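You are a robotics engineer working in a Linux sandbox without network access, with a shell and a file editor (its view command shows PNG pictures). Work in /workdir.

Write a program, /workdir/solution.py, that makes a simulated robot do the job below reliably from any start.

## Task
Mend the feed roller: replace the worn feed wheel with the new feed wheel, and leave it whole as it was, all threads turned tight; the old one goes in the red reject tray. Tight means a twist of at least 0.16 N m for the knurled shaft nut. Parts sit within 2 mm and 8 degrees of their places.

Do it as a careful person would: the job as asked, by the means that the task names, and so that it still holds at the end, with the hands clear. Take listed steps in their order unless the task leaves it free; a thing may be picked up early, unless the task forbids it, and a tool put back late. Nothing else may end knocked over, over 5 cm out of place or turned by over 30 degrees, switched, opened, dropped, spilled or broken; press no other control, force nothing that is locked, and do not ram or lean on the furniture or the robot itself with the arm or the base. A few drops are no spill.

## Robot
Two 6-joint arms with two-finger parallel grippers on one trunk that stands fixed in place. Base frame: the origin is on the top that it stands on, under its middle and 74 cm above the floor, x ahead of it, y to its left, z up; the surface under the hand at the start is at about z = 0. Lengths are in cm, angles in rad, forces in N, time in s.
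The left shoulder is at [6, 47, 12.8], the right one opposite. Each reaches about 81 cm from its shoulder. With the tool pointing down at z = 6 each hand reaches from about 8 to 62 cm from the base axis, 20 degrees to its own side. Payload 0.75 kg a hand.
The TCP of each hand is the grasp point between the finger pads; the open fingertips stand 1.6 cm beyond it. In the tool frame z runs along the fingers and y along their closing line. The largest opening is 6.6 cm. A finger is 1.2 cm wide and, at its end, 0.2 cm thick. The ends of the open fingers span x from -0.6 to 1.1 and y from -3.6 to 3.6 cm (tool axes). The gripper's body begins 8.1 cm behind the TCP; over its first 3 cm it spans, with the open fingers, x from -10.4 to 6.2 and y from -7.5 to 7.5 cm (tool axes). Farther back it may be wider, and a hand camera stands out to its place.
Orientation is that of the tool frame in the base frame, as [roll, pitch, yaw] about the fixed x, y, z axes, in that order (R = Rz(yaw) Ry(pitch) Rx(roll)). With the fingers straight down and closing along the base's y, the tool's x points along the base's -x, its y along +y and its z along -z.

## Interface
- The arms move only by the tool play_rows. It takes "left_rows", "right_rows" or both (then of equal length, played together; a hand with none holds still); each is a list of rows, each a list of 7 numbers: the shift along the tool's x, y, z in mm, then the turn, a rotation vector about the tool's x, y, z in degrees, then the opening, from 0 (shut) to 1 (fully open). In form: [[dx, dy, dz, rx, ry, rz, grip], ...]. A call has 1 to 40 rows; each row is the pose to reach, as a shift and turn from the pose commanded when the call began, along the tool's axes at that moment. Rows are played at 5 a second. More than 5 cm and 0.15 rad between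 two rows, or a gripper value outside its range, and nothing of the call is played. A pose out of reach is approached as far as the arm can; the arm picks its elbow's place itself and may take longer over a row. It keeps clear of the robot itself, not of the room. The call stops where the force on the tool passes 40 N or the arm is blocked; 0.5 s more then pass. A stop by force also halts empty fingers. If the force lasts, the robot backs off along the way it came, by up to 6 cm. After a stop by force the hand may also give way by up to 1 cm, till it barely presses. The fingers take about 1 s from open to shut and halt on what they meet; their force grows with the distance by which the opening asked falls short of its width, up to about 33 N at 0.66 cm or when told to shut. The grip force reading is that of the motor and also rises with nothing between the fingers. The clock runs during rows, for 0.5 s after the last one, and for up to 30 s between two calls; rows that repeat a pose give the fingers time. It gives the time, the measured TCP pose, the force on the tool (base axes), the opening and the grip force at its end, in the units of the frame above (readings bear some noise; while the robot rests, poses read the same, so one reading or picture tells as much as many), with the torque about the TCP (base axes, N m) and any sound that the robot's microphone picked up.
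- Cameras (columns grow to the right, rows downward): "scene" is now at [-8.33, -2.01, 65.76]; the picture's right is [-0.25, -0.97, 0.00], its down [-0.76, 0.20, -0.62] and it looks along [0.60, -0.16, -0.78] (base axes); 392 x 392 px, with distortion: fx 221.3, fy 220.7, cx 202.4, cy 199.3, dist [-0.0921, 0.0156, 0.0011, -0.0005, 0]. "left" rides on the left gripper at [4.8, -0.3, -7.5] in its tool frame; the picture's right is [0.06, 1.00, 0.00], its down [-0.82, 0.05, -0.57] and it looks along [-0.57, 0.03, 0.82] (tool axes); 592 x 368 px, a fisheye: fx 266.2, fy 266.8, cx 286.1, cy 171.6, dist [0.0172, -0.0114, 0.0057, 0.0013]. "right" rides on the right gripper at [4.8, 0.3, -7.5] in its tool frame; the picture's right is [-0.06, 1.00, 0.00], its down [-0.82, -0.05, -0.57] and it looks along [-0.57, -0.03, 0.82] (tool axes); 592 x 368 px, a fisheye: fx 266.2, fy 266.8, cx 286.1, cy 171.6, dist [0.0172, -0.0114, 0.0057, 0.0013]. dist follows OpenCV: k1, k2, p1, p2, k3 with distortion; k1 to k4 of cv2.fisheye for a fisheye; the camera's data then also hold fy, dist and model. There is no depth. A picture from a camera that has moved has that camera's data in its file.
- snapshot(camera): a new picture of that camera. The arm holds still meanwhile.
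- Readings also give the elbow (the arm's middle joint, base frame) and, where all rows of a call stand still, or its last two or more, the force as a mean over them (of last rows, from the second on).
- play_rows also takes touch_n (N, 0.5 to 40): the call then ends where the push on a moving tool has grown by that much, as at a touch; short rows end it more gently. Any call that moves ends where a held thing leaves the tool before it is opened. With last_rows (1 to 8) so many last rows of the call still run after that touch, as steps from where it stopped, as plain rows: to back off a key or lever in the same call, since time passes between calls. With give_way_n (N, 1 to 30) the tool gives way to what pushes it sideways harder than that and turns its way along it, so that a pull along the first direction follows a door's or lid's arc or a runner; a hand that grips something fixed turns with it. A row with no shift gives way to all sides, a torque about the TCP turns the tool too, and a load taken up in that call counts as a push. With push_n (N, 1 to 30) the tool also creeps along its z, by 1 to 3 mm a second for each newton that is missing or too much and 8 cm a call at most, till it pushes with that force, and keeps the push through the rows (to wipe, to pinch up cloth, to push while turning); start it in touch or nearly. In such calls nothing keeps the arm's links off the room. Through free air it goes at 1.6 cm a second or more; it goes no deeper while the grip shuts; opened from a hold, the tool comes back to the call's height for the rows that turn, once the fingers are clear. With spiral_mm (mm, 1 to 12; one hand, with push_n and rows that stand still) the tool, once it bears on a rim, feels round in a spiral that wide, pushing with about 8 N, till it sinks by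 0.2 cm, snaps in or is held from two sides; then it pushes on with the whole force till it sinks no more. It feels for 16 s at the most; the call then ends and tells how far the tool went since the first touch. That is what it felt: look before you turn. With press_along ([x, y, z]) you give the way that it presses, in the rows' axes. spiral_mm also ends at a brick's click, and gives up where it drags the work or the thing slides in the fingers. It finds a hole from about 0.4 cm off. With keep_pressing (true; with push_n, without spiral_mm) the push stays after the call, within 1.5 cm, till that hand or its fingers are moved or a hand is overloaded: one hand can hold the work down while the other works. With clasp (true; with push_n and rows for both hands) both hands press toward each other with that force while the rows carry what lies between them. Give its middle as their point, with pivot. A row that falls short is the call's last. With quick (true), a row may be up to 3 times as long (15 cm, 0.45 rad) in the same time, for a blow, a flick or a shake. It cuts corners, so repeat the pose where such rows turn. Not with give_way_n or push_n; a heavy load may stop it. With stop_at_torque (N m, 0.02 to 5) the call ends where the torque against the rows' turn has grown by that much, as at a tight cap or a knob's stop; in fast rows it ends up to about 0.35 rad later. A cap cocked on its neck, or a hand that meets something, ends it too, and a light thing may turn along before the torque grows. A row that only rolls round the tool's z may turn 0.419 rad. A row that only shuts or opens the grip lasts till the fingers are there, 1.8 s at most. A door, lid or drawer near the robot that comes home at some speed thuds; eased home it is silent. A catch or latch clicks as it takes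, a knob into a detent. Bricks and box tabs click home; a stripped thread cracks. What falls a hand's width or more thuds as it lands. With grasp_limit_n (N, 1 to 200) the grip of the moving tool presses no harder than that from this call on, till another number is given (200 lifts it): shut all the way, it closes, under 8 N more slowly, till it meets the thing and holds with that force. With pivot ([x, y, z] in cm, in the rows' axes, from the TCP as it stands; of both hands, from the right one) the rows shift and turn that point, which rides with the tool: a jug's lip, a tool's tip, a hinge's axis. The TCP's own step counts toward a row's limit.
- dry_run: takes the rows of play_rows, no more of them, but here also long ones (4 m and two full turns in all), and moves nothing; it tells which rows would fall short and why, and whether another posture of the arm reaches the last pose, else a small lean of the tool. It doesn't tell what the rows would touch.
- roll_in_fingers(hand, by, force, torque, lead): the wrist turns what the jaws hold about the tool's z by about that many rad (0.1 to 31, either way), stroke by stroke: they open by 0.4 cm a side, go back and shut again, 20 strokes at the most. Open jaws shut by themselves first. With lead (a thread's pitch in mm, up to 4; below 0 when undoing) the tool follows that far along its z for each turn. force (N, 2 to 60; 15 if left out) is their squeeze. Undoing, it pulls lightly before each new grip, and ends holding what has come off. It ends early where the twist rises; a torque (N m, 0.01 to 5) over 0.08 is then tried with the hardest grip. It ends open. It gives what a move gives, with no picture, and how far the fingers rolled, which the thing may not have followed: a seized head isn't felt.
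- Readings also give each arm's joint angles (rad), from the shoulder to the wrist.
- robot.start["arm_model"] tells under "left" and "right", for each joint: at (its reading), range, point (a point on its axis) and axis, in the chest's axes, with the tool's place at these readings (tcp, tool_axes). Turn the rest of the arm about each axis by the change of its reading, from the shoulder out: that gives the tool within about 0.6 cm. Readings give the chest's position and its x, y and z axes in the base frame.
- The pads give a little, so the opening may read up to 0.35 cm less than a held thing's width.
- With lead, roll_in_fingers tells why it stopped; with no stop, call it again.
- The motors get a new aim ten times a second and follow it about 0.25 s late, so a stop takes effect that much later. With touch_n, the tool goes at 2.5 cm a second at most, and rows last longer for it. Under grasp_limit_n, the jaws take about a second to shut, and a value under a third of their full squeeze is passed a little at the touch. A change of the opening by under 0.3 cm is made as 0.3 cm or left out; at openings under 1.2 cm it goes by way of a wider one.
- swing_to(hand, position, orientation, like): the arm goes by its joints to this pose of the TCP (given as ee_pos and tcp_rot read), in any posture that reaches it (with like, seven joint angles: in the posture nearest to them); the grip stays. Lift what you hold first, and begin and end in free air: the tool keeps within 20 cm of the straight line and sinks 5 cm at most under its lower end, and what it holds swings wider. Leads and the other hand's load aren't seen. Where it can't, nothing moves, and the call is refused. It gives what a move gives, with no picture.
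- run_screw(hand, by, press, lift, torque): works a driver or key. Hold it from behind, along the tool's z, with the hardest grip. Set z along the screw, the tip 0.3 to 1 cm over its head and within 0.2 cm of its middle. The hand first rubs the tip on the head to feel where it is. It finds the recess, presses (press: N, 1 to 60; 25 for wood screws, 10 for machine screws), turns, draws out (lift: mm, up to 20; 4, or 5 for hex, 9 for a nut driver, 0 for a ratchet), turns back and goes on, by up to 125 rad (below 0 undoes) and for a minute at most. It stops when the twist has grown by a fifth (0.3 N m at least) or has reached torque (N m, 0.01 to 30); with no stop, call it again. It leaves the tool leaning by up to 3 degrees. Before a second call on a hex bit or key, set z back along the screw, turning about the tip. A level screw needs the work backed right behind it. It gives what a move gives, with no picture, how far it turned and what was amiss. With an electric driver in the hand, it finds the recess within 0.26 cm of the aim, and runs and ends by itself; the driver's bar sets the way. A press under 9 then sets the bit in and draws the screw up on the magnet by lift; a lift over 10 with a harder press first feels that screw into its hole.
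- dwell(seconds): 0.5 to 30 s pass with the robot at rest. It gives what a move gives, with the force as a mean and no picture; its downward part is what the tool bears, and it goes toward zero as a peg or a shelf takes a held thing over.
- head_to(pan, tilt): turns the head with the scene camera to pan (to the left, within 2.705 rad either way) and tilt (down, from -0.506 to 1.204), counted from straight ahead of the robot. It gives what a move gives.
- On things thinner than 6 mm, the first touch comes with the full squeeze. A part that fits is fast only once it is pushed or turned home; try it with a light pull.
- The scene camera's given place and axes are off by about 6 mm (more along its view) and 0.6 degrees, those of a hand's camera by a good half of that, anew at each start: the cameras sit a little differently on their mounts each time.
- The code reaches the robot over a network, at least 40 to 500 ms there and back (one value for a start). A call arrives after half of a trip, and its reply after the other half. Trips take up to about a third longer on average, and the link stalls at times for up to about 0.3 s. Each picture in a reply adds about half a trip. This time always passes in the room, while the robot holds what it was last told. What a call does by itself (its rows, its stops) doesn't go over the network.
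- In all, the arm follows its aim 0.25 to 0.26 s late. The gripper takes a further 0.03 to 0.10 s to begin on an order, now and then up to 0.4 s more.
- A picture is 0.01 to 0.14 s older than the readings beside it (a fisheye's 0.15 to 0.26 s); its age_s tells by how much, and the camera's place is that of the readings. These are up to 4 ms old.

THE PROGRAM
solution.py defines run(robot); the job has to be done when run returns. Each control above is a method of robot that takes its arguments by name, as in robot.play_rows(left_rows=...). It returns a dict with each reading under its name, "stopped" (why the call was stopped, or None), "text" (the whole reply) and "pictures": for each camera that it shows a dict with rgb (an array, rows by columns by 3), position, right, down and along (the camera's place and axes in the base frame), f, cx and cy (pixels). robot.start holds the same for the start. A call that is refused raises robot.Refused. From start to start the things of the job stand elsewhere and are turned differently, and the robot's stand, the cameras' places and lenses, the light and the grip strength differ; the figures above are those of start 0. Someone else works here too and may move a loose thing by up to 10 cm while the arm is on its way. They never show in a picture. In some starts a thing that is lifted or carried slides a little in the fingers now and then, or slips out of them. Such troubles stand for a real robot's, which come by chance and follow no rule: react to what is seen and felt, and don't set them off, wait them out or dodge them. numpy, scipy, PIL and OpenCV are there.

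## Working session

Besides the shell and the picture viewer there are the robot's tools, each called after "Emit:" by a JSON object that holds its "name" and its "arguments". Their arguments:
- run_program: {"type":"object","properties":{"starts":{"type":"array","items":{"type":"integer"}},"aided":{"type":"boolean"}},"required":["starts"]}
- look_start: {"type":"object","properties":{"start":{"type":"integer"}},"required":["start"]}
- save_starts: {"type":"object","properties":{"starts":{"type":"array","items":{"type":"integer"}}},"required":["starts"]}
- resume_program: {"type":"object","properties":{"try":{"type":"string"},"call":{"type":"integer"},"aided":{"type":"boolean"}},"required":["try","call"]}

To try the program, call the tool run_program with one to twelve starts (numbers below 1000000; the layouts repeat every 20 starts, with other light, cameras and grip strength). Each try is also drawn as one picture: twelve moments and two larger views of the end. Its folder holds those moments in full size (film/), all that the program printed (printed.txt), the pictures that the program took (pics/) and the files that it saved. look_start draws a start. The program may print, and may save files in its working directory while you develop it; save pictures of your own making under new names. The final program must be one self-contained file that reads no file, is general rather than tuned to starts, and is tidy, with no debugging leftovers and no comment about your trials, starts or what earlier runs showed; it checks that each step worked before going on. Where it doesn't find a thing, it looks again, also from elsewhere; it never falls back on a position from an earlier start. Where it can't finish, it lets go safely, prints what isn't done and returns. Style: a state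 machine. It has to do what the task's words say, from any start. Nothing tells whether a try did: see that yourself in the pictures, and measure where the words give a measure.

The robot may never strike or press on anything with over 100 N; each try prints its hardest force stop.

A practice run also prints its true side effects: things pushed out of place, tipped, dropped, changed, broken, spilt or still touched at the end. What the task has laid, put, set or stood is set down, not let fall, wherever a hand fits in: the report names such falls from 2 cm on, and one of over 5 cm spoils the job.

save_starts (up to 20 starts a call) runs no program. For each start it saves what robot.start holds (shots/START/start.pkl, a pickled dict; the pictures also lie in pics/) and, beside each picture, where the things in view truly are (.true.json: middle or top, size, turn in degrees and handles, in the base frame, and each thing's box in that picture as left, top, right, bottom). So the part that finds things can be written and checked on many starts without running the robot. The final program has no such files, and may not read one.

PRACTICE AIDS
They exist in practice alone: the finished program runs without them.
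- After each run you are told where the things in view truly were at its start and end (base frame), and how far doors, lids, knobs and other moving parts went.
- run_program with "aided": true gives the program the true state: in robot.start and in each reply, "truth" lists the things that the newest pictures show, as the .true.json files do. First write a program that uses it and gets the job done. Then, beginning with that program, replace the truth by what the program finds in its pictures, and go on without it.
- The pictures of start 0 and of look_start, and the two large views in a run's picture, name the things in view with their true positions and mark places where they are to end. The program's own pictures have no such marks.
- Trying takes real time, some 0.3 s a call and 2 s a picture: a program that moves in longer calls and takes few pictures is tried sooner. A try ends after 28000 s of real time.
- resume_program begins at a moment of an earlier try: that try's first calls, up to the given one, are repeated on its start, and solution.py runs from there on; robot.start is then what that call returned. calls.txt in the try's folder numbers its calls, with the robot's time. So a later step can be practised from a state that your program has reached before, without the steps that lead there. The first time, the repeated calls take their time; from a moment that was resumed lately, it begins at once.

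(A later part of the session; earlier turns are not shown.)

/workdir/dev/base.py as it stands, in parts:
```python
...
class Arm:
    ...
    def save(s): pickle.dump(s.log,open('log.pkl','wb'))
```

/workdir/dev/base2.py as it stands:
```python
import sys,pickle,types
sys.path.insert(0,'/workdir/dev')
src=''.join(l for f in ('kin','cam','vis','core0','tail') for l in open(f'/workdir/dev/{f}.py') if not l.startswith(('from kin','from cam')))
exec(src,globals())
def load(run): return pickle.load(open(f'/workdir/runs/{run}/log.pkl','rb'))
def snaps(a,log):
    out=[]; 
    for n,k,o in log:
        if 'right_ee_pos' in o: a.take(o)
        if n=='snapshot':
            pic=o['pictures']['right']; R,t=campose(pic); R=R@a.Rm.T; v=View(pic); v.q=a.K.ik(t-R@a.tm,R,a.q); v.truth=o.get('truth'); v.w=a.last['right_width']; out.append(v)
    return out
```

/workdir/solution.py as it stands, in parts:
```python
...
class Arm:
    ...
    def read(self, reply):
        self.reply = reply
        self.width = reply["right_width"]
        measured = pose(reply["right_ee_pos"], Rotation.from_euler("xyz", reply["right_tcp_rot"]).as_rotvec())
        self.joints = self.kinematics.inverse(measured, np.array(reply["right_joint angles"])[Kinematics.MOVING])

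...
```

Emit:
{"name": "run_program", "arguments": {"starts": [1330,1331,1332,1333,1334,1335,1336,1337,1338,1339]}}

```text
start 1330: the program ran to its end; ended at 719 s after 393 calls; force stops 0; side effects: none; picture: runs/055_start1330/film.png
truly, at the start (base frame, cm): feed wheel middle [39.6, -14.5, 5.6], turned -90.0 degrees; wheel spacer middle [39.6, -14.5, 7.6], turned -90.0 degrees; feed wheel middle [37.2, -24.0, 1.2], turned -42.0 degrees; wheel spacer middle [39.6, -14.5, 11.6], turned -90.0 degrees; feed wheel middle [39.6, -14.5, 13.6], turned -90.0 degrees; ball bearing middle [39.6, -14.5, 15.4], turned -90.0 degrees; chain sprocket middle [39.6, -14.5, 16.8], turned -90.0 degrees; knurled shaft nut middle [39.6, -14.5, 18.3], turned -90.0 degrees; worn feed wheel middle [39.6, -14.5, 9.6], turned -90.0 degrees; red reject tray top [50.6, -0.5, 0.4], turned -90.0 degrees; rail thumb nut middle [28.6, 41.5, 2.7], turned -90.0 degrees; terminal rail middle [34.1, 39.0, 3.1], turned -90.0 degrees; rail thumb nut middle [28.6, 36.5, 2.7], turned -90.0 degrees; housing end plate middle [40.6, 39.0, 3.4], turned -90.0 degrees; cable grommet middle [23.9, 34.0, 2.7], turned -90.0 degrees; housing parts board middle [35.1, 39.0, 1.3], turned -90.0 degrees
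truly, at the end (base frame, cm): feed wheel middle [39.6, -14.5, 5.6], turned -90.0 degrees; wheel spacer middle [39.6, -14.5, 7.6], turned -90.0 degrees; feed wheel middle [39.6, -14.5, 9.6], turned 88.0 degrees; wheel spacer middle [39.6, -14.5, 11.6], turned -103.0 degrees; feed wheel middle [39.6, -14.5, 13.6], turned -90.0 degrees; ball bearing middle [39.6, -14.5, 15.4], turned -90.0 degrees; chain sprocket middle [39.6, -14.5, 16.8], turned -90.0 degrees; knurled shaft nut middle [39.6, -14.5, 18.3], turned -8.0 degrees; worn feed wheel middle [51.1, -0.7, 1.6], turned -88.0 degrees; red reject tray top [50.6, -0.5, 0.4], turned -90.0 degrees; rail thumb nut middle [28.6, 41.5, 2.7], turned -90.0 degrees; terminal rail middle [34.1, 39.0, 3.1], turned -90.0 degrees; rail thumb nut middle [28.6, 36.5, 2.7], turned -90.0 degrees; housing end plate middle [40.6, 39.0, 3.4], turned -90.0 degrees; cable grommet middle [23.9, 34.0, 2.7], turned -90.0 degrees; housing parts board middle [35.1, 39.0, 1.3], turned -90.0 degrees
truly, parts that move: housing front flange turns from 0 (shut) to 110 (open) degrees: -0 at the start, -0 to -0 on the way, -0 at the end; housing rear flange turns from 0 (shut) to 110 (open) degrees: -0 at the start, -0 to -0 on the way, -0 at the end
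The roller is mended.

start 1331: the program ran to its end; ended at 885 s after 398 calls; force stops 0; side effects: none; picture: runs/055_start1331/film.png
truly, at the start (base frame, cm): feed wheel middle [39.6, -14.5, 5.6], turned -90.0 degrees; wheel spacer middle [39.6, -14.5, 7.6], turned -90.0 degrees; feed wheel middle [45.2, -23.6, 1.2], turned 14.0 degrees; wheel spacer middle [39.6, -14.5, 11.6], turned -90.0 degrees; feed wheel middle [39.6, -14.5, 13.6], turned -90.0 degrees; ball bearing middle [39.6, -14.5, 15.4], turned -90.0 degrees; chain sprocket middle [39.6, -14.5, 16.8], turned -90.0 degrees; knurled shaft nut middle [39.6, -14.5, 18.3], turned -90.0 degrees; worn feed wheel middle [39.6, -14.5, 9.6], turned -90.0 degrees; red reject tray top [50.6, -0.5, 0.4], turned -90.0 degrees; rail thumb nut middle [28.6, 41.5, 2.7], turned -90.0 degrees; terminal rail middle [34.1, 39.0, 3.1], turned -90.0 degrees; rail thumb nut middle [28.6, 36.5, 2.7], turned -90.0 degrees; housing end plate middle [40.6, 39.0, 3.4], turned -90.0 degrees; cable grommet middle [23.9, 34.0, 2.7], turned -90.0 degrees; housing parts board middle [35.1, 39.0, 1.3], turned -90.0 degrees
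truly, at the end (base frame, cm): feed wheel middle [39.6, -14.5, 5.6], turned -90.0 degrees; wheel spacer middle [39.6, -14.5, 7.6], turned -90.0 degrees; feed wheel middle [39.6, -14.5, 9.6], turned 150.0 degrees; wheel spacer middle [39.6, -14.6, 11.6], turned -83.0 degrees; feed wheel middle [39.6, -14.5, 13.6], turned -91.0 degrees; ball bearing middle [39.6, -14.5, 15.4], turned -90.0 degrees; chain sprocket middle [39.6, -14.5, 16.8], turned -90.0 degrees; knurled shaft nut middle [39.6, -14.5, 18.3], turned -152.0 degrees; worn feed wheel middle [50.8, -0.8, 1.6], turned -68.0 degrees; red reject tray top [50.6, -0.5, 0.4], turned -90.0 degrees; rail thumb nut middle [28.6, 41.5, 2.7], turned -90.0 degrees; terminal rail middle [34.1, 39.0, 3.1], turned -90.0 degrees; rail thumb nut middle [28.6, 36.5, 2.7], turned -90.0 degrees; housing end plate middle [40.6, 39.0, 3.4], turned -90.0 degrees; cable grommet middle [23.9, 34.0, 2.7], turned -90.0 degrees; housing parts board middle [35.1, 39.0, 1.3], turned -90.0 degrees
truly, parts that move: housing front flange turns from 0 (shut) to 110 (open) degrees: -0 at the start, -0 to -0 on the way, -0 at the end; housing rear flange turns from 0 (shut) to 110 (open) degrees: -0 at the start, -0 to -0 on the way, -0 at the end
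The roller is mended.

start 1332: the program ran to its end; ended at 699 s after 365 calls; force stops 0; side effects: none; picture: runs/055_start1332/film.png
truly, at the start (base frame, cm): feed wheel middle [39.6, -14.5, 5.6], turned -90.0 degrees; wheel spacer middle [39.6, -14.5, 7.6], turned -90.0 degrees; feed wheel middle [38.4, -3.2, 1.2], turned -175.0 degrees; wheel spacer middle [39.6, -14.5, 11.6], turned -90.0 degrees; feed wheel middle [39.6, -14.5, 13.6], turned -90.0 degrees; chain sprocket middle [39.6, -14.5, 16.8], turned -90.0 degrees; knurled shaft nut middle [39.6, -14.5, 18.3], turned -90.0 degrees; worn feed wheel middle [39.6, -14.5, 9.6], turned -90.0 degrees; red reject tray top [50.6, -0.5, 0.4], turned -90.0 degrees; rail thumb nut middle [28.6, 41.5, 2.7], turned -90.0 degrees; terminal rail middle [34.1, 39.0, 3.1], turned -90.0 degrees; housing end plate middle [40.6, 39.0, 3.4], turned -90.0 degrees; rail thumb nut middle [28.6, 36.5, 2.7], turned -90.0 degrees; cable grommet middle [23.9, 34.0, 2.7], turned -90.0 degrees; housing parts board middle [35.1, 39.0, 1.3], turned -90.0 degrees; housing end plate middle [46.1, 39.0, 3.4], turned -90.0 degrees
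truly, at the end (base frame, cm): feed wheel middle [39.6, -14.5, 5.6], turned -90.0 degrees; wheel spacer middle [39.6, -14.5, 7.6], turned -90.0 degrees; feed wheel middle [39.6, -14.5, 9.6], turned 89.0 degrees; wheel spacer middle [39.6, -14.4, 11.6], turned -90.0 degrees; feed wheel middle [39.6, -14.5, 13.6], turned -91.0 degrees; chain sprocket middle [39.6, -14.5, 16.8], turned -90.0 degrees; knurled shaft nut middle [39.6, -14.5, 18.3], turned 60.0 degrees; worn feed wheel middle [50.6, -0.5, 1.6], turned -68.0 degrees; red reject tray top [50.6, -0.5, 0.4], turned -90.0 degrees; rail thumb nut middle [28.6, 41.5, 2.7], turned -90.0 degrees; terminal rail middle [34.1, 39.0, 3.1], turned -90.0 degrees; housing end plate middle [40.6, 39.0, 3.4], turned -90.0 degrees; rail thumb nut middle [28.6, 36.5, 2.7], turned -90.0 degrees; cable grommet middle [23.9, 34.0, 2.7], turned -90.0 degrees; housing parts board middle [35.1, 39.0, 1.3], turned -90.0 degrees; housing end plate middle [46.1, 39.0, 3.4], turned -90.0 degrees
truly, parts that move: housing rear flange turns from 0 (shut) to 110 (open) degrees: -0 at the start, -0 to -0 on the way, -0 at the end; housing front flange turns from 0 (shut) to 110 (open) degrees: -0 at the start, -0 to -0 on the way, -0 at the end
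The roller is mended.

start 1333: the program ran to its end; ended at 763 s after 385 calls; force stops 0; side effects: none; picture: runs/055_start1333/film.png
truly, at the start (base frame, cm): feed wheel middle [39.6, -14.5, 5.6], turned -90.0 degrees; wheel spacer middle [39.6, -14.5, 7.6], turned -90.0 degrees; feed wheel middle [50.7, -14.1, 1.2], turned 126.0 degrees; wheel spacer middle [39.6, -14.5, 11.6], turned -90.0 degrees; feed wheel middle [39.6, -14.5, 13.6], turned -90.0 degrees; ball bearing middle [39.6, -14.5, 15.4], turned -90.0 degrees; chain sprocket middle [39.6, -14.5, 16.8], turned -90.0 degrees; knurled shaft nut middle [39.6, -14.5, 18.3], turned -90.0 degrees; worn feed wheel middle [39.6, -14.5, 9.6], turned -90.0 degrees; red reject tray top [50.6, -0.5, 0.4], turned -90.0 degrees; rail thumb nut middle [28.6, 41.5, 2.7], turned -90.0 degrees; terminal rail middle [34.1, 39.0, 3.1], turned -90.0 degrees; rail thumb nut middle [28.6, 36.5, 2.7], turned -90.0 degrees; housing end plate middle [40.6, 39.0, 3.4], turned -90.0 degrees; cable grommet middle [23.9, 34.0, 2.7], turned -90.0 degrees; housing parts board middle [35.1, 39.0, 1.3], turned -90.0 degrees
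truly, at the end (base frame, cm): feed wheel middle [39.6, -14.5, 5.6], turned -90.0 degrees; wheel spacer middle [39.6, -14.5, 7.6], turned -90.0 degrees; feed wheel middle [39.6, -14.5, 9.6], turned -150.0 degrees; wheel spacer middle [39.6, -14.5, 11.6], turned -91.0 degrees; feed wheel middle [39.6, -14.5, 13.6], turned -92.0 degrees; ball bearing middle [39.6, -14.5, 15.4], turned -97.0 degrees; chain sprocket middle [39.6, -14.5, 16.8], turned -90.0 degrees; knurled shaft nut middle [39.6, -14.5, 18.3], turned 77.0 degrees; worn feed wheel middle [51.0, -0.8, 1.6], turned 92.0 degrees; red reject tray top [50.6, -0.5, 0.4], turned -90.0 degrees; rail thumb nut middle [28.6, 41.5, 2.7], turned -90.0 degrees; terminal rail middle [34.1, 39.0, 3.1], turned -90.0 degrees; rail thumb nut middle [28.6, 36.5, 2.7], turned -90.0 degrees; housing end plate middle [40.6, 39.0, 3.4], turned -90.0 degrees; cable grommet middle [23.9, 34.0, 2.7], turned -90.0 degrees; housing parts board middle [35.1, 39.0, 1.3], turned -90.0 degrees
truly, parts that move: housing front flange turns from 0 (shut) to 110 (open) degrees: -0 at the start, -0 to -0 on the way, -0 at the end; housing rear flange turns from 0 (shut) to 110 (open) degrees: -0 at the start, -0 to -0 on the way, -0 at the end
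The roller is mended.

start 1334: the program ran to its end; ended at 660 s after 365 calls; force stops 0; side effects: none; picture: runs/055_start1334/film.png
truly, at the start (base frame, cm): feed wheel middle [39.6, -14.5, 5.6], turned -90.0 degrees; wheel spacer middle [39.6, -14.5, 7.6], turned -90.0 degrees; feed wheel middle [28.5, -18.5, 1.2], turned -5.0 degrees; wheel spacer middle [39.6, -14.5, 11.6], turned -90.0 degrees; feed wheel middle [39.6, -14.5, 13.6], turned -90.0 degrees; ball bearing middle [39.6, -14.5, 15.4], turned -90.0 degrees; chain sprocket middle [39.6, -14.5, 16.8], turned -90.0 degrees; knurled shaft nut middle [39.6, -14.5, 18.3], turned -90.0 degrees; worn feed wheel middle [39.6, -14.5, 9.6], turned -90.0 degrees; red reject tray top [50.6, -0.5, 0.4], turned -90.0 degrees; rail thumb nut middle [28.6, 41.5, 2.7], turned -90.0 degrees; terminal rail middle [34.1, 39.0, 3.1], turned -90.0 degrees; rail thumb nut middle [28.6, 36.5, 2.7], turned -90.0 degrees; housing end plate middle [40.6, 39.0, 3.4], turned -90.0 degrees; cable grommet middle [23.9, 34.0, 2.7], turned -90.0 degrees; housing parts board middle [35.1, 39.0, 1.3], turned -90.0 degrees
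truly, at the end (base frame, cm): feed wheel middle [39.6, -14.5, 5.6], turned -90.0 degrees; wheel spacer middle [39.6, -14.5, 7.6], turned -90.0 degrees; feed wheel middle [39.6, -14.5, 9.6], turned -150.0 degrees; wheel spacer middle [39.5, -14.5, 11.6], turned -89.0 degrees; feed wheel middle [39.6, -14.5, 13.6], turned -150.0 degrees; ball bearing middle [39.6, -14.5, 15.4], turned -90.0 degrees; chain sprocket middle [39.6, -14.5, 16.8], turned -90.0 degrees; knurled shaft nut middle [39.6, -14.5, 18.3], turned 66.0 degrees; worn feed wheel middle [50.7, -0.4, 1.6], turned -68.0 degrees; red reject tray top [50.6, -0.5, 0.4], turned -90.0 degrees; rail thumb nut middle [28.6, 41.5, 2.7], turned -90.0 degrees; terminal rail middle [34.1, 39.0, 3.1], turned -90.0 degrees; rail thumb nut middle [28.6, 36.5, 2.7], turned -90.0 degrees; housing end plate middle [40.6, 39.0, 3.4], turned -90.0 degrees; cable grommet middle [23.9, 34.0, 2.7], turned -90.0 degrees; housing parts board middle [35.1, 39.0, 1.3], turned -90.0 degrees
truly, parts that move: housing front flange turns from 0 (shut) to 110 (open) degrees: -0 at the start, -0 to -0 on the way, -0 at the end; housing rear flange turns from 0 (shut) to 110 (open) degrees: -0 at the start, -0 to -0 on the way, -0 at the end
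The roller is mended.

start 1335: the program ran to its end; ended at 671 s after 361 calls; force stops 0; side effects: none; picture: runs/055_start1335/film.png
truly, at the start (base frame, cm): feed wheel middle [39.6, -14.5, 5.6], turned -90.0 degrees; wheel spacer middle [39.6, -14.5, 7.6], turned -90.0 degrees; feed wheel middle [29.9, -5.6, 1.2], turned -168.0 degrees; wheel spacer middle [39.6, -14.5, 11.6], turned -90.0 degrees; feed wheel middle [39.6, -14.5, 13.6], turned -90.0 degrees; ball bearing middle [39.6, -14.5, 15.4], turned -90.0 degrees; chain sprocket middle [39.6, -14.5, 16.8], turned -90.0 degrees; knurled shaft nut middle [39.6, -14.5, 18.3], turned -90.0 degrees; worn feed wheel middle [39.6, -14.5, 9.6], turned -90.0 degrees; red reject tray top [50.6, -0.5, 0.4], turned -90.0 degrees; rail thumb nut middle [28.6, 41.5, 2.7], turned -90.0 degrees; terminal rail middle [34.1, 39.0, 3.1], turned -90.0 degrees; rail thumb nut middle [28.6, 36.5, 2.7], turned -90.0 degrees; housing end plate middle [40.6, 39.0, 3.4], turned -90.0 degrees; cable grommet middle [23.9, 34.0, 2.7], turned -90.0 degrees; housing parts board middle [35.1, 39.0, 1.3], turned -90.0 degrees
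truly, at the end (base frame, cm): feed wheel middle [39.6, -14.5, 5.6], turned -90.0 degrees; wheel spacer middle [39.6, -14.5, 7.6], turned -90.0 degrees; feed wheel middle [39.6, -14.5, 9.6], turned 150.0 degrees; wheel spacer middle [39.6, -14.5, 11.6], turned -80.0 degrees; feed wheel middle [39.6, -14.5, 13.6], turned -91.0 degrees; ball bearing middle [39.6, -14.5, 15.4], turned -90.0 degrees; chain sprocket middle [39.6, -14.5, 16.8], turned -90.0 degrees; knurled shaft nut middle [39.6, -14.5, 18.3], turned 65.0 degrees; worn feed wheel middle [50.9, -0.5, 1.6], turned 92.0 degrees; red reject tray top [50.6, -0.4, 0.4], turned -90.0 degrees; rail thumb nut middle [28.6, 41.5, 2.7], turned -90.0 degrees; terminal rail middle [34.1, 39.0, 3.1], turned -90.0 degrees; rail thumb nut middle [28.6, 36.5, 2.7], turned -90.0 degrees; housing end plate middle [40.6, 39.0, 3.4], turned -90.0 degrees; cable grommet middle [23.9, 34.0, 2.7], turned -90.0 degrees; housing parts board middle [35.1, 39.0, 1.3], turned -90.0 degrees
truly, parts that move: housing front flange turns from 0 (shut) to 110 (open) degrees: -0 at the start, -0 to -0 on the way, -0 at the end; housing rear flange turns from 0 (shut) to 110 (open) degrees: -0 at the start, -0 to -0 on the way, -0 at the end
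The roller is mended.

start 1336: the program ran to its end; ended at 711 s after 397 calls; force stops 0; side effects: none; picture: runs/055_start1336/film.png
truly, at the start (base frame, cm): feed wheel middle [39.6, -14.5, 5.6], turned -90.0 degrees; wheel spacer middle [39.6, -14.5, 7.6], turned -90.0 degrees; feed wheel middle [25.0, -24.8, 1.2], turned 113.0 degrees; feed wheel middle [39.6, -14.5, 13.6], turned -90.0 degrees; chain sprocket middle [39.6, -14.5, 16.8], turned -90.0 degrees; knurled shaft nut middle [39.6, -14.5, 18.3], turned -90.0 degrees; worn feed wheel middle [39.6, -14.5, 9.6], turned -90.0 degrees; red reject tray top [50.6, -0.5, 0.4], turned -90.0 degrees; rail thumb nut middle [28.6, 41.5, 2.7], turned -90.0 degrees; terminal rail middle [34.1, 39.0, 3.1], turned -90.0 degrees; housing end plate middle [40.6, 39.0, 3.4], turned -90.0 degrees; rail thumb nut middle [28.6, 36.5, 2.7], turned -90.0 degrees; housing parts board middle [35.1, 39.0, 1.3], turned -90.0 degrees; cable grommet middle [23.9, 34.0, 2.7], turned -90.0 degrees; housing end plate middle [46.1, 39.0, 3.4], turned -90.0 degrees; rail spacer middle [28.6, 31.5, 2.4], turned -90.0 degrees
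truly, at the end (base frame, cm): feed wheel middle [39.6, -14.5, 5.6], turned -90.0 degrees; wheel spacer middle [39.6, -14.5, 7.6], turned -90.0 degrees; feed wheel middle [39.6, -14.5, 9.6], turned 90.0 degrees; feed wheel middle [39.6, -14.5, 13.6], turned -91.0 degrees; chain sprocket middle [39.6, -14.5, 16.8], turned -90.0 degrees; knurled shaft nut middle [39.6, -14.5, 18.3], turned 16.0 degrees; worn feed wheel middle [50.8, -0.6, 1.6], turned -69.0 degrees; red reject tray top [50.7, -0.5, 0.4], turned -90.0 degrees; rail thumb nut middle [28.6, 41.5, 2.7], turned -90.0 degrees; terminal rail middle [34.1, 39.0, 3.1], turned -90.0 degrees; housing end plate middle [40.6, 39.0, 3.4], turned -90.0 degrees; rail thumb nut middle [28.6, 36.5, 2.7], turned -90.0 degrees; housing parts board middle [35.1, 39.0, 1.3], turned -90.0 degrees; cable grommet middle [23.9, 34.0, 2.7], turned -90.0 degrees; housing end plate middle [46.1, 39.0, 3.4], turned -90.0 degrees; rail spacer middle [28.6, 31.5, 2.4], turned -90.0 degrees
truly, parts that move: housing front flange turns from 0 (shut) to 110 (open) degrees: -0 at the start, -0 to -0 on the way, -0 at the end; housing rear flange turns from 0 (shut) to 110 (open) degrees: -0 at the start, -0 to -0 on the way, -0 at the end
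The roller is mended.

start 1337: the program ran to its end; ended at 763 s after 361 calls; force stops 0; side effects: none; picture: runs/055_start1337/film.png
truly, at the start (base frame, cm): feed wheel middle [39.6, -14.5, 5.6], turned -90.0 degrees; wheel spacer middle [39.6, -14.5, 7.6], turned -90.0 degrees; feed wheel middle [39.7, -31.2, 1.2], turned 87.0 degrees; wheel spacer middle [39.6, -14.5, 11.6], turned -90.0 degrees; feed wheel middle [39.6, -14.5, 13.6], turned -90.0 degrees; ball bearing middle [39.6, -14.5, 15.4], turned -90.0 degrees; chain sprocket middle [39.6, -14.5, 16.8], turned -90.0 degrees; knurled shaft nut middle [39.6, -14.5, 18.3], turned -90.0 degrees; worn feed wheel middle [39.6, -14.5, 9.6], turned -90.0 degrees; rail thumb nut middle [28.6, 41.5, 2.7], turned -90.0 degrees; terminal rail middle [34.1, 39.0, 3.1], turned -90.0 degrees; rail thumb nut middle [28.6, 36.5, 2.7], turned -90.0 degrees; housing end plate middle [40.6, 39.0, 3.4], turned -90.0 degrees; housing parts board middle [35.1, 39.0, 1.3], turned -90.0 degrees; cable grommet middle [23.9, 34.0, 2.7], turned -90.0 degrees; rail spacer middle [28.6, 31.5, 2.4], turned -90.0 degrees
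truly, at the end (base frame, cm): feed wheel middle [39.6, -14.5, 5.6], turned -90.0 degrees; wheel spacer middle [39.6, -14.5, 7.6], turned -90.0 degrees; feed wheel middle [39.6, -14.5, 9.6], turned 90.0 degrees; wheel spacer middle [39.6, -14.5, 11.6], turned -30.0 degrees; feed wheel middle [39.6, -14.5, 13.6], turned -91.0 degrees; ball bearing middle [39.6, -14.5, 15.4], turned -98.0 degrees; chain sprocket middle [39.6, -14.5, 16.8], turned -90.0 degrees; knurled shaft nut middle [39.6, -14.5, 18.3], turned 37.0 degrees; worn feed wheel middle [51.2, -0.6, 1.6], turned -86.0 degrees; rail thumb nut middle [28.6, 41.5, 2.7], turned -90.0 degrees; terminal rail middle [34.1, 39.0, 3.1], turned -90.0 degrees; rail thumb nut middle [28.6, 36.5, 2.7], turned -90.0 degrees; housing end plate middle [40.6, 39.0, 3.4], turned -90.0 degrees; housing parts board middle [35.1, 39.0, 1.3], turned -90.0 degrees; cable grommet middle [23.9, 34.0, 2.7], turned -90.0 degrees; rail spacer middle [28.6, 31.5, 2.4], turned -90.0 degrees
truly, parts that move: housing front flange turns from 0 (shut) to 110 (open) degrees: -0 at the start, -0 to -0 on the way, -0 at the end; housing rear flange turns from 0 (shut) to 110 (open) degrees: -0 at the start, -0 to -0 on the way, -0 at the end
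The roller is mended.

start 1338: the program ran to its end; ended at 814 s after 379 calls; force stops 0; side effects: none; picture: runs/055_start1338/film.png
truly, at the start (base frame, cm): feed wheel middle [39.6, -14.5, 5.6], turned -90.0 degrees; wheel spacer middle [39.6, -14.5, 7.6], turned -90.0 degrees; feed wheel middle [43.5, -28.4, 1.2], turned 116.0 degrees; wheel spacer middle [39.6, -14.5, 11.6], turned -90.0 degrees; feed wheel middle [39.6, -14.5, 13.6], turned -90.0 degrees; ball bearing middle [39.6, -14.5, 15.4], turned -90.0 degrees; chain sprocket middle [39.6, -14.5, 16.8], turned -90.0 degrees; knurled shaft nut middle [39.6, -14.5, 18.3], turned -90.0 degrees; worn feed wheel middle [39.6, -14.5, 9.6], turned -90.0 degrees; red reject tray top [50.6, -0.5, 0.4], turned -90.0 degrees; rail thumb nut middle [28.6, 41.5, 2.7], turned -90.0 degrees; terminal rail middle [34.1, 39.0, 3.1], turned -90.0 degrees; rail thumb nut middle [28.6, 36.5, 2.7], turned -90.0 degrees; housing end plate middle [40.6, 39.0, 3.4], turned -90.0 degrees; cable grommet middle [23.9, 34.0, 2.7], turned -90.0 degrees; housing parts board middle [35.1, 39.0, 1.3], turned -90.0 degrees
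truly, at the end (base frame, cm): feed wheel middle [39.6, -14.5, 5.6], turned -90.0 degrees; wheel spacer middle [39.6, -14.5, 7.6], turned -90.0 degrees; feed wheel middle [39.6, -14.5, 9.6], turned -28.0 degrees; wheel spacer middle [39.6, -14.5, 11.6], turned -90.0 degrees; feed wheel middle [39.6, -14.5, 13.6], turned -90.0 degrees; ball bearing middle [39.6, -14.5, 15.4], turned -172.0 degrees; chain sprocket middle [39.6, -14.5, 16.8], turned -90.0 degrees; knurled shaft nut middle [39.6, -14.5, 18.3], turned 61.0 degrees; worn feed wheel middle [50.8, -0.7, 1.6], turned 91.0 degrees; red reject tray top [50.6, -0.5, 0.4], turned -90.0 degrees; rail thumb nut middle [28.6, 41.5, 2.7], turned -90.0 degrees; terminal rail middle [34.1, 39.0, 3.1], turned -90.0 degrees; rail thumb nut middle [28.6, 36.5, 2.7], turned -90.0 degrees; housing end plate middle [40.6, 39.0, 3.4], turned -90.0 degrees; cable grommet middle [23.9, 34.0, 2.7], turned -90.0 degrees; housing parts board middle [35.1, 39.0, 1.3], turned -90.0 degrees
truly, parts that move: housing front flange turns from 0 (shut) to 110 (open) degrees: -0 at the start, -0 to -0 on the way, -0 at the end; housing rear flange turns from 0 (shut) to 110 (open) degrees: -0 at the start, -0 to -0 on the way, -0 at the end
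The roller is mended.

start 1339: the program ran to its end; ended at 683 s after 364 calls; force stops 0; side effects: none; picture: runs/055_start1339/film.png
truly, at the start (base frame, cm): feed wheel middle [39.6, -14.5, 5.6], turned -90.0 degrees; wheel spacer middle [39.6, -14.5, 7.6], turned -90.0 degrees; feed wheel middle [27.5, -23.5, 1.2], turned -148.0 degrees; wheel spacer middle [39.6, -14.5, 11.6], turned -90.0 degrees; feed wheel middle [39.6, -14.5, 13.6], turned -90.0 degrees; ball bearing middle [39.6, -14.5, 15.4], turned -90.0 degrees; chain sprocket middle [39.6, -14.5, 16.8], turned -90.0 degrees; knurled shaft nut middle [39.6, -14.5, 18.3], turned -90.0 degrees; worn feed wheel middle [39.6, -14.5, 9.6], turned -90.0 degrees; rail thumb nut middle [28.6, 41.5, 2.7], turned -90.0 degrees; terminal rail middle [34.1, 39.0, 3.1], turned -90.0 degrees; rail thumb nut middle [28.6, 36.5, 2.7], turned -90.0 degrees; housing end plate middle [40.6, 39.0, 3.4], turned -90.0 degrees; cable grommet middle [23.9, 34.0, 2.7], turned -90.0 degrees; housing parts board middle [35.1, 39.0, 1.3], turned -90.0 degrees; housing end plate middle [46.1, 39.0, 3.4], turned -90.0 degrees
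truly, at the end (base frame, cm): feed wheel middle [39.6, -14.5, 5.6], turned -90.0 degrees; wheel spacer middle [39.6, -14.5, 7.6], turned -90.0 degrees; feed wheel middle [39.6, -14.5, 9.6], turned 150.0 degrees; wheel spacer middle [39.6, -14.5, 11.6], turned -90.0 degrees; feed wheel middle [39.6, -14.5, 13.6], turned -90.0 degrees; ball bearing middle [39.6, -14.5, 15.4], turned -81.0 degrees; chain sprocket middle [39.6, -14.5, 16.8], turned -91.0 degrees; knurled shaft nut middle [39.6, -14.5, 18.3], turned 70.0 degrees; worn feed wheel middle [50.9, -0.7, 1.6], turned 91.0 degrees; rail thumb nut middle [28.6, 41.5, 2.7], turned -90.0 degrees; terminal rail middle [34.1, 39.0, 3.1], turned -90.0 degrees; rail thumb nut middle [28.6, 36.5, 2.7], turned -90.0 degrees; housing end plate middle [40.6, 39.0, 3.4], turned -90.0 degrees; cable grommet middle [23.9, 34.0, 2.7], turned -90.0 degrees; housing parts board middle [35.1, 39.0, 1.3], turned -90.0 degrees; housing end plate middle [46.1, 39.0, 3.4], turned -90.0 degrees
truly, parts that move: housing front flange turns from 0 (shut) to 110 (open) degrees: -0 at the start, -0 to -0 on the way, -0 at the end; housing rear flange turns from 0 (shut) to 110 (open) degrees: -0 at the start, -0 to -0 on the way, -0 at the end
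The roller is mended.
```

```bash
cd /workdir; cat > /tmp/montage.py <<'EOF'
import sys, glob, os, re
from PIL import Image, ImageDraw
runs = sorted(glob.glob(f'runs/{sys.argv[1]}_start*'))
W, H = 355, 221
sheet = Image.new('RGB', (W*4, H*((len(runs)+1)//2)))
for i, r in enumerate(runs):
    pics = sorted(glob.glob(r+'/pics/*_right.png'), key=lambda p: int(os.path.basename(p).split('_')[0]))
    print(r, len(pics), open(r+'/printed.txt').read().strip()[:200])
    for j, p in enumerate(pics[-2:]):
        im = Image.open(p).convert('RGB').resize((W, H), Image.LANCZOS)
        ImageDraw.Draw(im).text((4, 4), r[-4:], fill=(255, 255, 0))
        sheet.paste(im, (W*(2*(i % 2)+j), H*(i//2)))
sheet.save(f'/tmp/montage_{sys.argv[1]}.png')
EOF
python /tmp/montage.py 055; tail -40 runs/055_start1330/calls.txt | cut -c1-220; sed -n '/def tighten/,/^    def [a-z_]*(self/p' solution.py
```

```text
runs/055_start1330 45 The roller is mended.
runs/055_start1331 47 The roller is mended.
runs/055_start1332 45 The roller is mended.
runs/055_start1333 48 The roller is mended.
runs/055_start1334 47 The roller is mended.
runs/055_start1335 46 The roller is mended.
runs/055_start1336 45 The roller is mended.
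runs/055_start1337 46 The roller is mended.
runs/055_start1338 49 The roller is mended.
runs/055_start1339 47 The roller is mended.
354 642.4 s play_rows
355 643.4 s play_rows
356 644.8 s play_rows
357 650.5 s play_rows
358 651.7 s play_rows
359 655.1 s play_rows
360 656.0 s play_rows
361 657.4 s play_rows
362 663.0 s play_rows
363 664.4 s play_rows
364 667.7 s play_rows
365 668.5 s play_rows
366 670.1 s play_rows
367 678.6 s play_rows
368 679.8 s play_rows
369 683.0 s play_rows
370 684.1 s play_rows
371 685.5 s play_rows
372 691.4 s play_rows
373 692.4 s play_rows
374 693.6 s dwell
375 694.7 s play_rows
376 695.9 s dwell
377 696.9 s play_rows
378 698.0 s dwell
379 699.0 s play_rows
380 700.1 s dwell
381 701.2 s play_rows
382 702.3 s dwell
383 703.7 s play_rows
384 704.8 s play_rows
385 705.6 s swing_to
386 707.8 s play_rows
387 708.9 s dwell
388 710.0 s dwell
389 710.2 s snapshot
390 713.8 s play_rows
391 714.9 s dwell
392 715.0 s snapshot
393 719.1 s play_rows
    def tighten(self):
        """Turns the nut on in small steps till it is tight, and sees that it sits at its height."""
        if self.arm.joints[5] > 2.0:
            self.grip_nut(0.0)
        twists = [0.0]
        while twists[-1] < TIGHT and len(twists) < 17:
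            self.turn_nut(0.05, rate=0.025)
            twists.append(self.arm.twist())
        if twists[-1] < TIGHT and min(twists[-3:]) < 0.75 * TIGHT:
            return State.RUN_DOWN
        self.scene.tight, self.thing.where = True, Where.LOST
        self.examine_shaft(self.thing)
        return State.CHOOSE

    # ------------------------------------------------------------ states: the end

    def inspect(self):
```

View /tmp/montage_055.png

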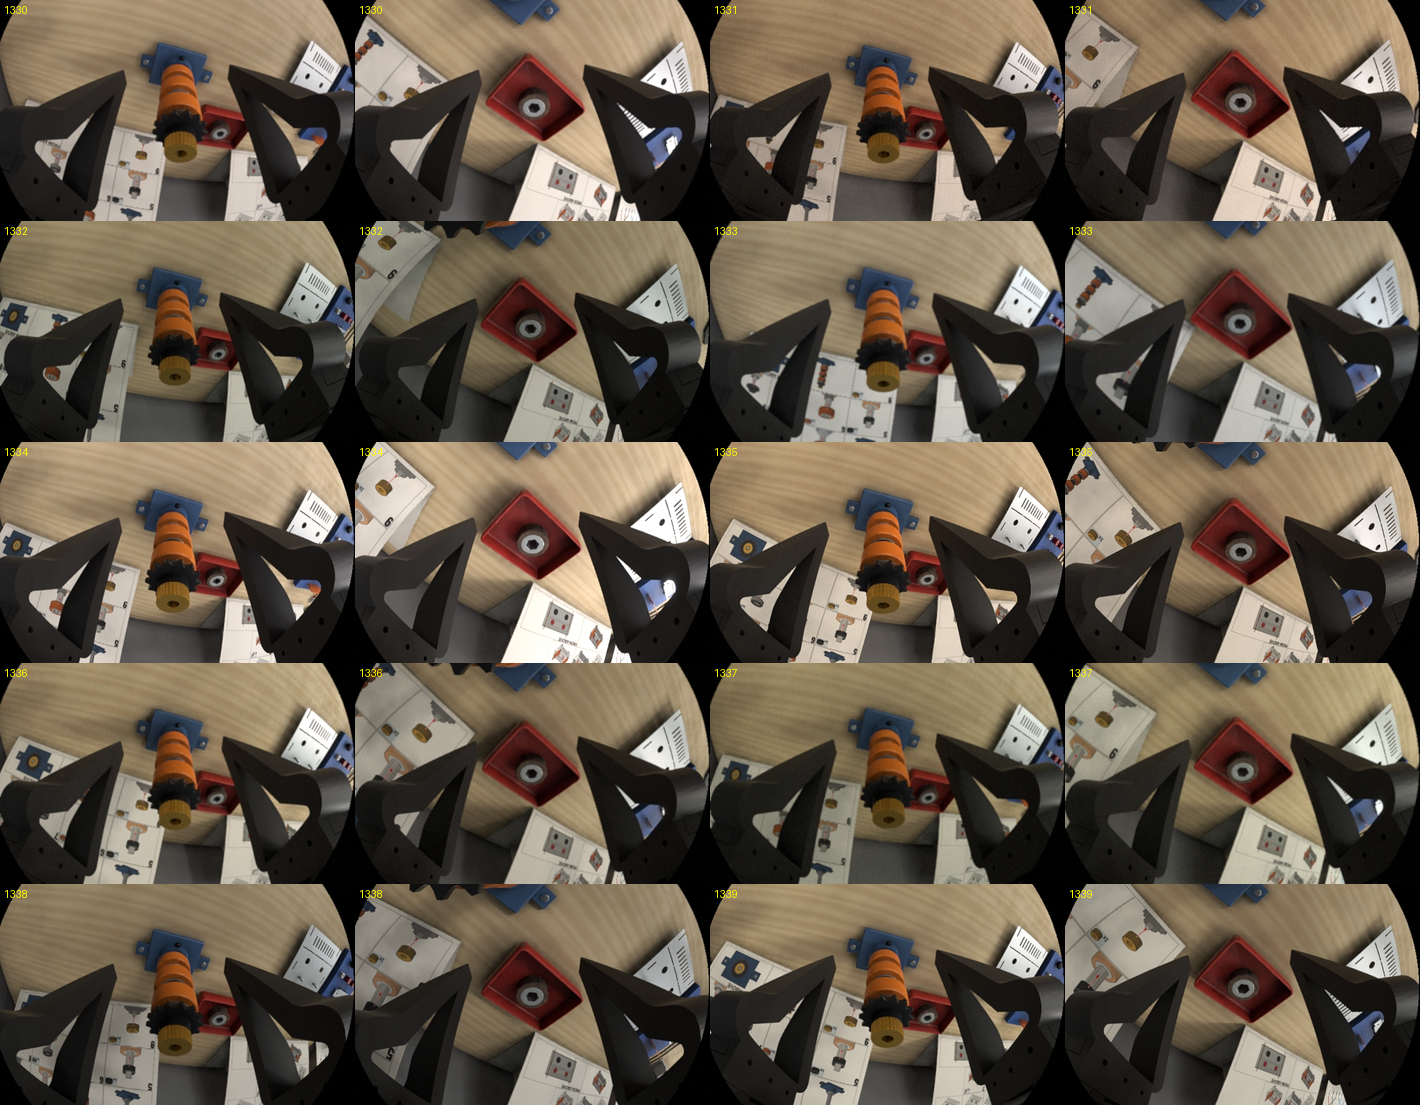

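```bash
cd /workdir; cat > /tmp/tight.py <<'EOF'
import sys, glob, re
for r in sorted(glob.glob(f'runs/{sys.argv[1]}_start*')):
    seq = ''.join({'play_rows':'p','dwell':'d','swing_to':'w','snapshot':'S','head_to':'h'}.get(l.split()[3],'?') for l in open(r+'/calls.txt') if len(l.split())>3 and l.split()[0].isdigit())
    m = list(re.finditer(r'(?:pd){2,}', seq))
    print(r, len(seq), 'last pd-run:', len(m[-1].group())//2, 'tail:', seq[-40:])
EOF
python /tmp/tight.py 055; ls runs/055_start1338 runs/055_start1338/pics | head -80; sed -n 1,80p dev/lab.py; cat dev/between.py
```

```text
runs/055_start1330 393 last pd-run: 5 tail: ppppppppppppppppppppdpdpdpdpdppwpddSpdSp
runs/055_start1331 398 last pd-run: 9 tail: pppppppppppppdpdpdpdpdpdpdpdpdppwpdSpdSp
runs/055_start1332 365 last pd-run: 6 tail: pppppppppppppppppdpdpdpdpdpdppwpddSpddSp
runs/055_start1333 385 last pd-run: 5 tail: ppppppppppppppppppdpdpdpdpdppwpddSpdddSp
runs/055_start1334 365 last pd-run: 5 tail: pppppppppppppppppppdpdpdpdpdppwpddSpddSp
runs/055_start1335 361 last pd-run: 5 tail: ppppppppppppppppppdpdpdpdpdppwpddSpdddSp
runs/055_start1336 397 last pd-run: 4 tail: ppppppppppppppppppppppdpdpdpdppwpddSpdSp
runs/055_start1337 361 last pd-run: 5 tail: ppppppppppppppppppppdpdpdpdpdppwpdSpddSp
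runs/055_start1338 379 last pd-run: 6 tail: pppppppppppppppppppdpdpdpdpdpdppwpdSpdSp
runs/055_start1339 364 last pd-run: 5 tail: ppppppppppppppppppppdpdpdpdpdppwpdSpddSp
runs/055_start1338:
calls.txt
film
film.png
pics
printed.txt
solution.py

runs/055_start1338/pics:
000_left.json
000_left.png
000_right.json
000_right.png
000_scene.json
000_scene.png
006_right.json
006_right.png
010_right.json
010_right.png
014_right.json
014_right.png
019_right.json
019_right.png
023_right.json
023_right.png
027_right.json
027_right.png
031_right.json
031_right.png
035_right.json
035_right.png
040_right.json
040_right.png
045_right.json
045_right.png
049_right.json
049_right.png
053_right.json
053_right.png
058_right.json
058_right.png
122_right.json
122_right.png
129_right.json
129_right.png
140_right.json
140_right.png
147_right.json
147_right.png
158_right.json
158_right.png
165_right.json
165_right.png
177_right.json
177_right.png
183_right.json
183_right.png
193_right.json
193_right.png
200_right.json
200_right.png
212_right.json
212_right.png
219_right.json
219_right.png
223_right.json
223_right.png
230_right.json
230_right.png
242_right.json
242_right.png
247_right.json
247_right.png
254_right.json
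254_right.png
267_right.json
267_right.png
271_right.json
271_right.png
279_right.json
import pickle,glob,sys,time
for f in sorted(glob.glob('/workdir/src/[a-y]_*.py')): exec(compile(open(f).read(),f,'exec'),globals())
np.set_printoptions(precision=3,suppress=True,linewidth=200)
OLD={}; OLD['__name__']='__main__'; exec(open('/workdir/dev/base2.py').read(),OLD)
def T4(R,t): T=np.eye(4); T[:3,:3]=R; T[:3,3]=t; return T
def oldviews(run,ck):
    a=OLD['resume'](None,'014_start0',250); V=OLD['snaps'](a,OLD['load'](run)); out=[]
    for v in V:
        p=Picture(v.pic); p.cam=T4(*a.cam(v.q)); tp,tR=a.pose(v.q); p.tool=T4(tR,tp); p.width=v.w; p.truth=v.truth; out.append(p)
    return a,out
def show(p,box=None,S=3,dbg=True):
    img=(255*(p.rgb/255)**0.7).astype(np.uint8); img=cv2.resize(img,None,fx=S,fy=S,interpolation=cv2.INTER_CUBIC)
    P=lambda q: tuple(np.round(((q+0.5)*S-0.5)*16).astype(int))
    if dbg and hasattr(p,'debug'):
        for px,n,d,f,c in zip(*p.debug):
            cv2.circle(img,P(px),16,(0,255,0) if c else (255,0,255) if f else (255,0,0),-1,cv2.LINE_AA,4)
            if f and not c: cv2.line(img,P(px),P(px+d*n),(255,0,255),1,cv2.LINE_AA,4)
    cs,_=cv2.findContours(cv2.resize((p.hidden>0.5).astype(np.uint8),None,fx=S,fy=S),cv2.RETR_LIST,cv2.CHAIN_APPROX_NONE); cv2.drawContours(img,cs,-1,(0,200,255),1)
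    if box is not None: img=img[int(box[1]*S):int(box[3]*S),int(box[0]*S):int(box[2]*S)]
    return img
def sheet(ims,n,out='/tmp/a.png'):
    h=max(i.shape[0] for i in ims); w=max(i.shape[1] for i in ims); M=np.zeros((h*((len(ims)+n-1)//n),w*n,3),np.uint8)
    for k,i in enumerate(ims): M[k//n*h:k//n*h+i.shape[0],k%n*w:k%n*w+i.shape[1]]=i
    cv2.imwrite(out,M[...,::-1])
def rectify(p,T,z,half=3,S=80):
    g=np.arange(-half,half,1/S)+0.5/S; P=np.stack([*np.meshgrid(g,g,indexing='ij'),np.full((len(g),len(g)),z)],-1)
    im=cv2.remap(p.rgb,p.project(apply(T,P)).astype('f'),None,cv2.INTER_CUBIC); return (255*(np.clip(im,0,255)/255)**0.7).astype(np.uint8)
def dev(*a): pass
class _R: pass
def start_of(s):
    r=_R(); r.start=pickle.load(open(f'/workdir/shots/{s%20}/start.pkl','rb')); return r
def pictures(run,want=lambda n,ex:True):
    L,D=pickle.load(open(f'/workdir/runs/{run}/log.pkl','rb')); r=start_of(int(run.split('start')[1])); job=Job(r); arm=job.arm; out=[]
    if L[0][1]=='start': r.start=L[0][3]; job=Job(r); arm=job.arm
    for n,name,k,o,ex in L:
        if name=='snapshot' and want(n,ex):
            arm.zeros,arm.mount,arm.width,arm.joints=ex['zeros'],ex['mount'],ex['width'],ex['joints']; p=arm.picture_from(o['pictures']['right']); p.n=n; p.ex=ex; p.truth=o.get('truth'); out.append(p)
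    return job,out
def checkpoint(run,n):
    import types
    m=types.ModuleType('sol'); m.__dict__.update(globals()); sys.modules['sol']=m
    class U(pickle.Unpickler):
        def persistent_load(s,i): return _R() if i=='robot' else eval(i)
    return U(open(f'/workdir/runs/{run}/ck_{n}.pkl','rb')).load()[0]
def replay(run,most=None):
    """Calibrates from a plain try's pictures; returns job and {number: picture}."""
    import json
    job=Job(start_of(int(run.split('start')[1]))); arm=job.arm; P={}
    for f in sorted(glob.glob(f'/workdir/runs/{run}/pics/*_right.png'),key=lambda f:int(f.split('/')[-1].split('_')[0]))[:most]:
        s=json.load(open(f[:-4]+'.json')); s={k:np.array(v) if isinstance(v,list) else v for k,v in s.items()}; s['rgb']=cv2.imread(f)[...,::-1]
        C=pose(s["position"],Rotation.from_matrix(np.transpose([s["right"],s["down"],s["along"]])).as_rotvec())@inv(MOUNT)
        a=job.kinematics.bearing(apply(C,job.kinematics.wrist)); arm.joints=job.kinematics.inverse(C,[a,0,1.3,0,1.8,a-job.kinematics.heading(C)])
        P[int(f.split('/')[-1].split('_')[0])]=arm.picture_from(s)
    L=list(P.values()); sc=job.scene; sc.find_roller(L[:5]); k=0
    for p in L[5:12]: k+=sc.sight_roller(arm.placed(p),(24,16,10,6,3,2) if k<3 else (10,6,3,2))
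    for p in L: arm.placed(p)
    for p in L[:14]: sc.bench.carve(p)
    return job,P
import sys,glob
# calls between two pictures of a plain try
run=sys.argv[1]; C=[l.split() for l in open(f'/workdir/runs/{run}/calls.txt')]
S=[i for i,c in enumerate(C) if c[3]=='snapshot']; N=[int(f.split('/')[-1][:3]) for f in sorted(glob.glob(f'/workdir/runs/{run}/pics/*_right.png'))]
M=dict(zip(N[len(N)-len(S):],S))
for a,b in zip(sys.argv[2::2],sys.argv[3::2]):
    print(run,a,b,' '.join(f"{C[i][0]}{C[i][3][0]}{float(C[i][1])-float(C[i-1][1]):.1f}" for i in range(M[int(a)],M[int(b)]+1)))
```

```bash
cd /workdir; cat > /tmp/strip.py <<'EOF'
import sys, glob, os
from PIL import Image, ImageDraw
r = 'runs/'+sys.argv[1]
pics = sorted(glob.glob(r+'/pics/*_right.png'), key=lambda p: int(os.path.basename(p).split('_')[0]))[int(sys.argv[2]):]
W, H, n = 200, 184, 8
sheet = Image.new('RGB', (W*n, H*((len(pics)+n-1)//n)))
for i, p in enumerate(pics):
    im = Image.open(p).convert('RGB').crop((96, 0, 496, 368)).resize((W, H), Image.LANCZOS)
    im = im.point(lambda v: int(255*(v/255)**0.75))
    ImageDraw.Draw(im).text((4, 4), os.path.basename(p)[:3], fill=(0, 0, 255))
    sheet.paste(im, (W*(i % n), H*(i//n)))
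sheet.save(f'/tmp/strip_{sys.argv[1][-4:]}.png')
EOF
for s in 1330 1331 1332 1333 1334 1335 1336 1337 1338 1339; do echo -n "$s: "; ls runs/055_start$s/pics/*_right.png | xargs -n1 basename | cut -c1-3 | tr '\n' ' '; echo; python /tmp/strip.py 055_start$s 12; done; grep -il "thud" runs/055_*/* 2>/dev/null | head
```

```text
1330: 000 006 010 014 019 023 028 031 035 040 043 047 052 057 117 126 138 145 155 163 174 181 194 202 217 223 228 239 252 256 265 277 282 288 302 305 313 324 329 341 352 356 364 436 440 
1331: 000 007 011 015 019 023 028 033 039 043 047 050 055 059 140 146 157 165 178 186 199 206 214 221 231 239 243 251 264 268 275 287 291 298 310 313 321 333 337 346 350 357 367 370 377 444 447 
1332: 000 006 010 014 019 023 028 031 036 039 043 046 051 056 114 121 134 141 156 162 174 181 191 197 206 213 216 224 237 242 249 263 267 275 287 290 300 312 315 324 334 339 346 407 412 
1333: 000 006 010 014 019 023 028 032 036 040 043 048 052 056 115 122 131 138 151 157 170 177 192 198 209 216 221 231 237 240 248 261 264 271 283 287 295 308 311 320 331 335 344 355 358 365 428 434 
1334: 000 006 010 015 020 024 028 031 035 040 043 047 053 057 116 123 133 140 151 157 169 176 188 194 203 210 214 220 233 237 244 257 260 264 268 276 288 293 299 311 314 323 334 338 346 407 411 
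1335: 000 007 011 015 020 024 029 032 036 041 046 049 054 059 116 123 133 140 149 157 166 173 183 191 201 207 213 217 225 238 242 250 263 267 274 287 291 299 310 314 322 334 337 344 402 407 
1336: 000 006 010 014 017 022 027 030 034 039 042 047 051 056 122 128 140 147 159 165 180 186 196 202 213 221 225 233 246 250 260 272 275 285 297 302 312 325 329 338 348 352 362 441 444 
1337: 000 006 010 014 019 023 028 032 036 040 044 047 051 056 120 128 139 146 160 166 178 184 195 201 210 217 220 225 232 244 248 256 268 271 279 290 295 302 315 319 327 337 341 349 405 409 
1338: 000 006 010 014 019 023 027 031 035 040 045 049 053 058 122 129 140 147 158 165 177 183 193 200 212 219 223 230 242 247 254 267 271 279 292 296 302 306 310 313 322 333 336 344 355 359 366 425 429 
1339: 000 006 010 014 019 023 028 031 035 040 043 047 051 055 109 116 125 133 145 151 163 170 179 185 197 203 208 220 224 233 246 249 256 269 274 284 297 300 308 320 323 331 341 345 352 406 410 
```

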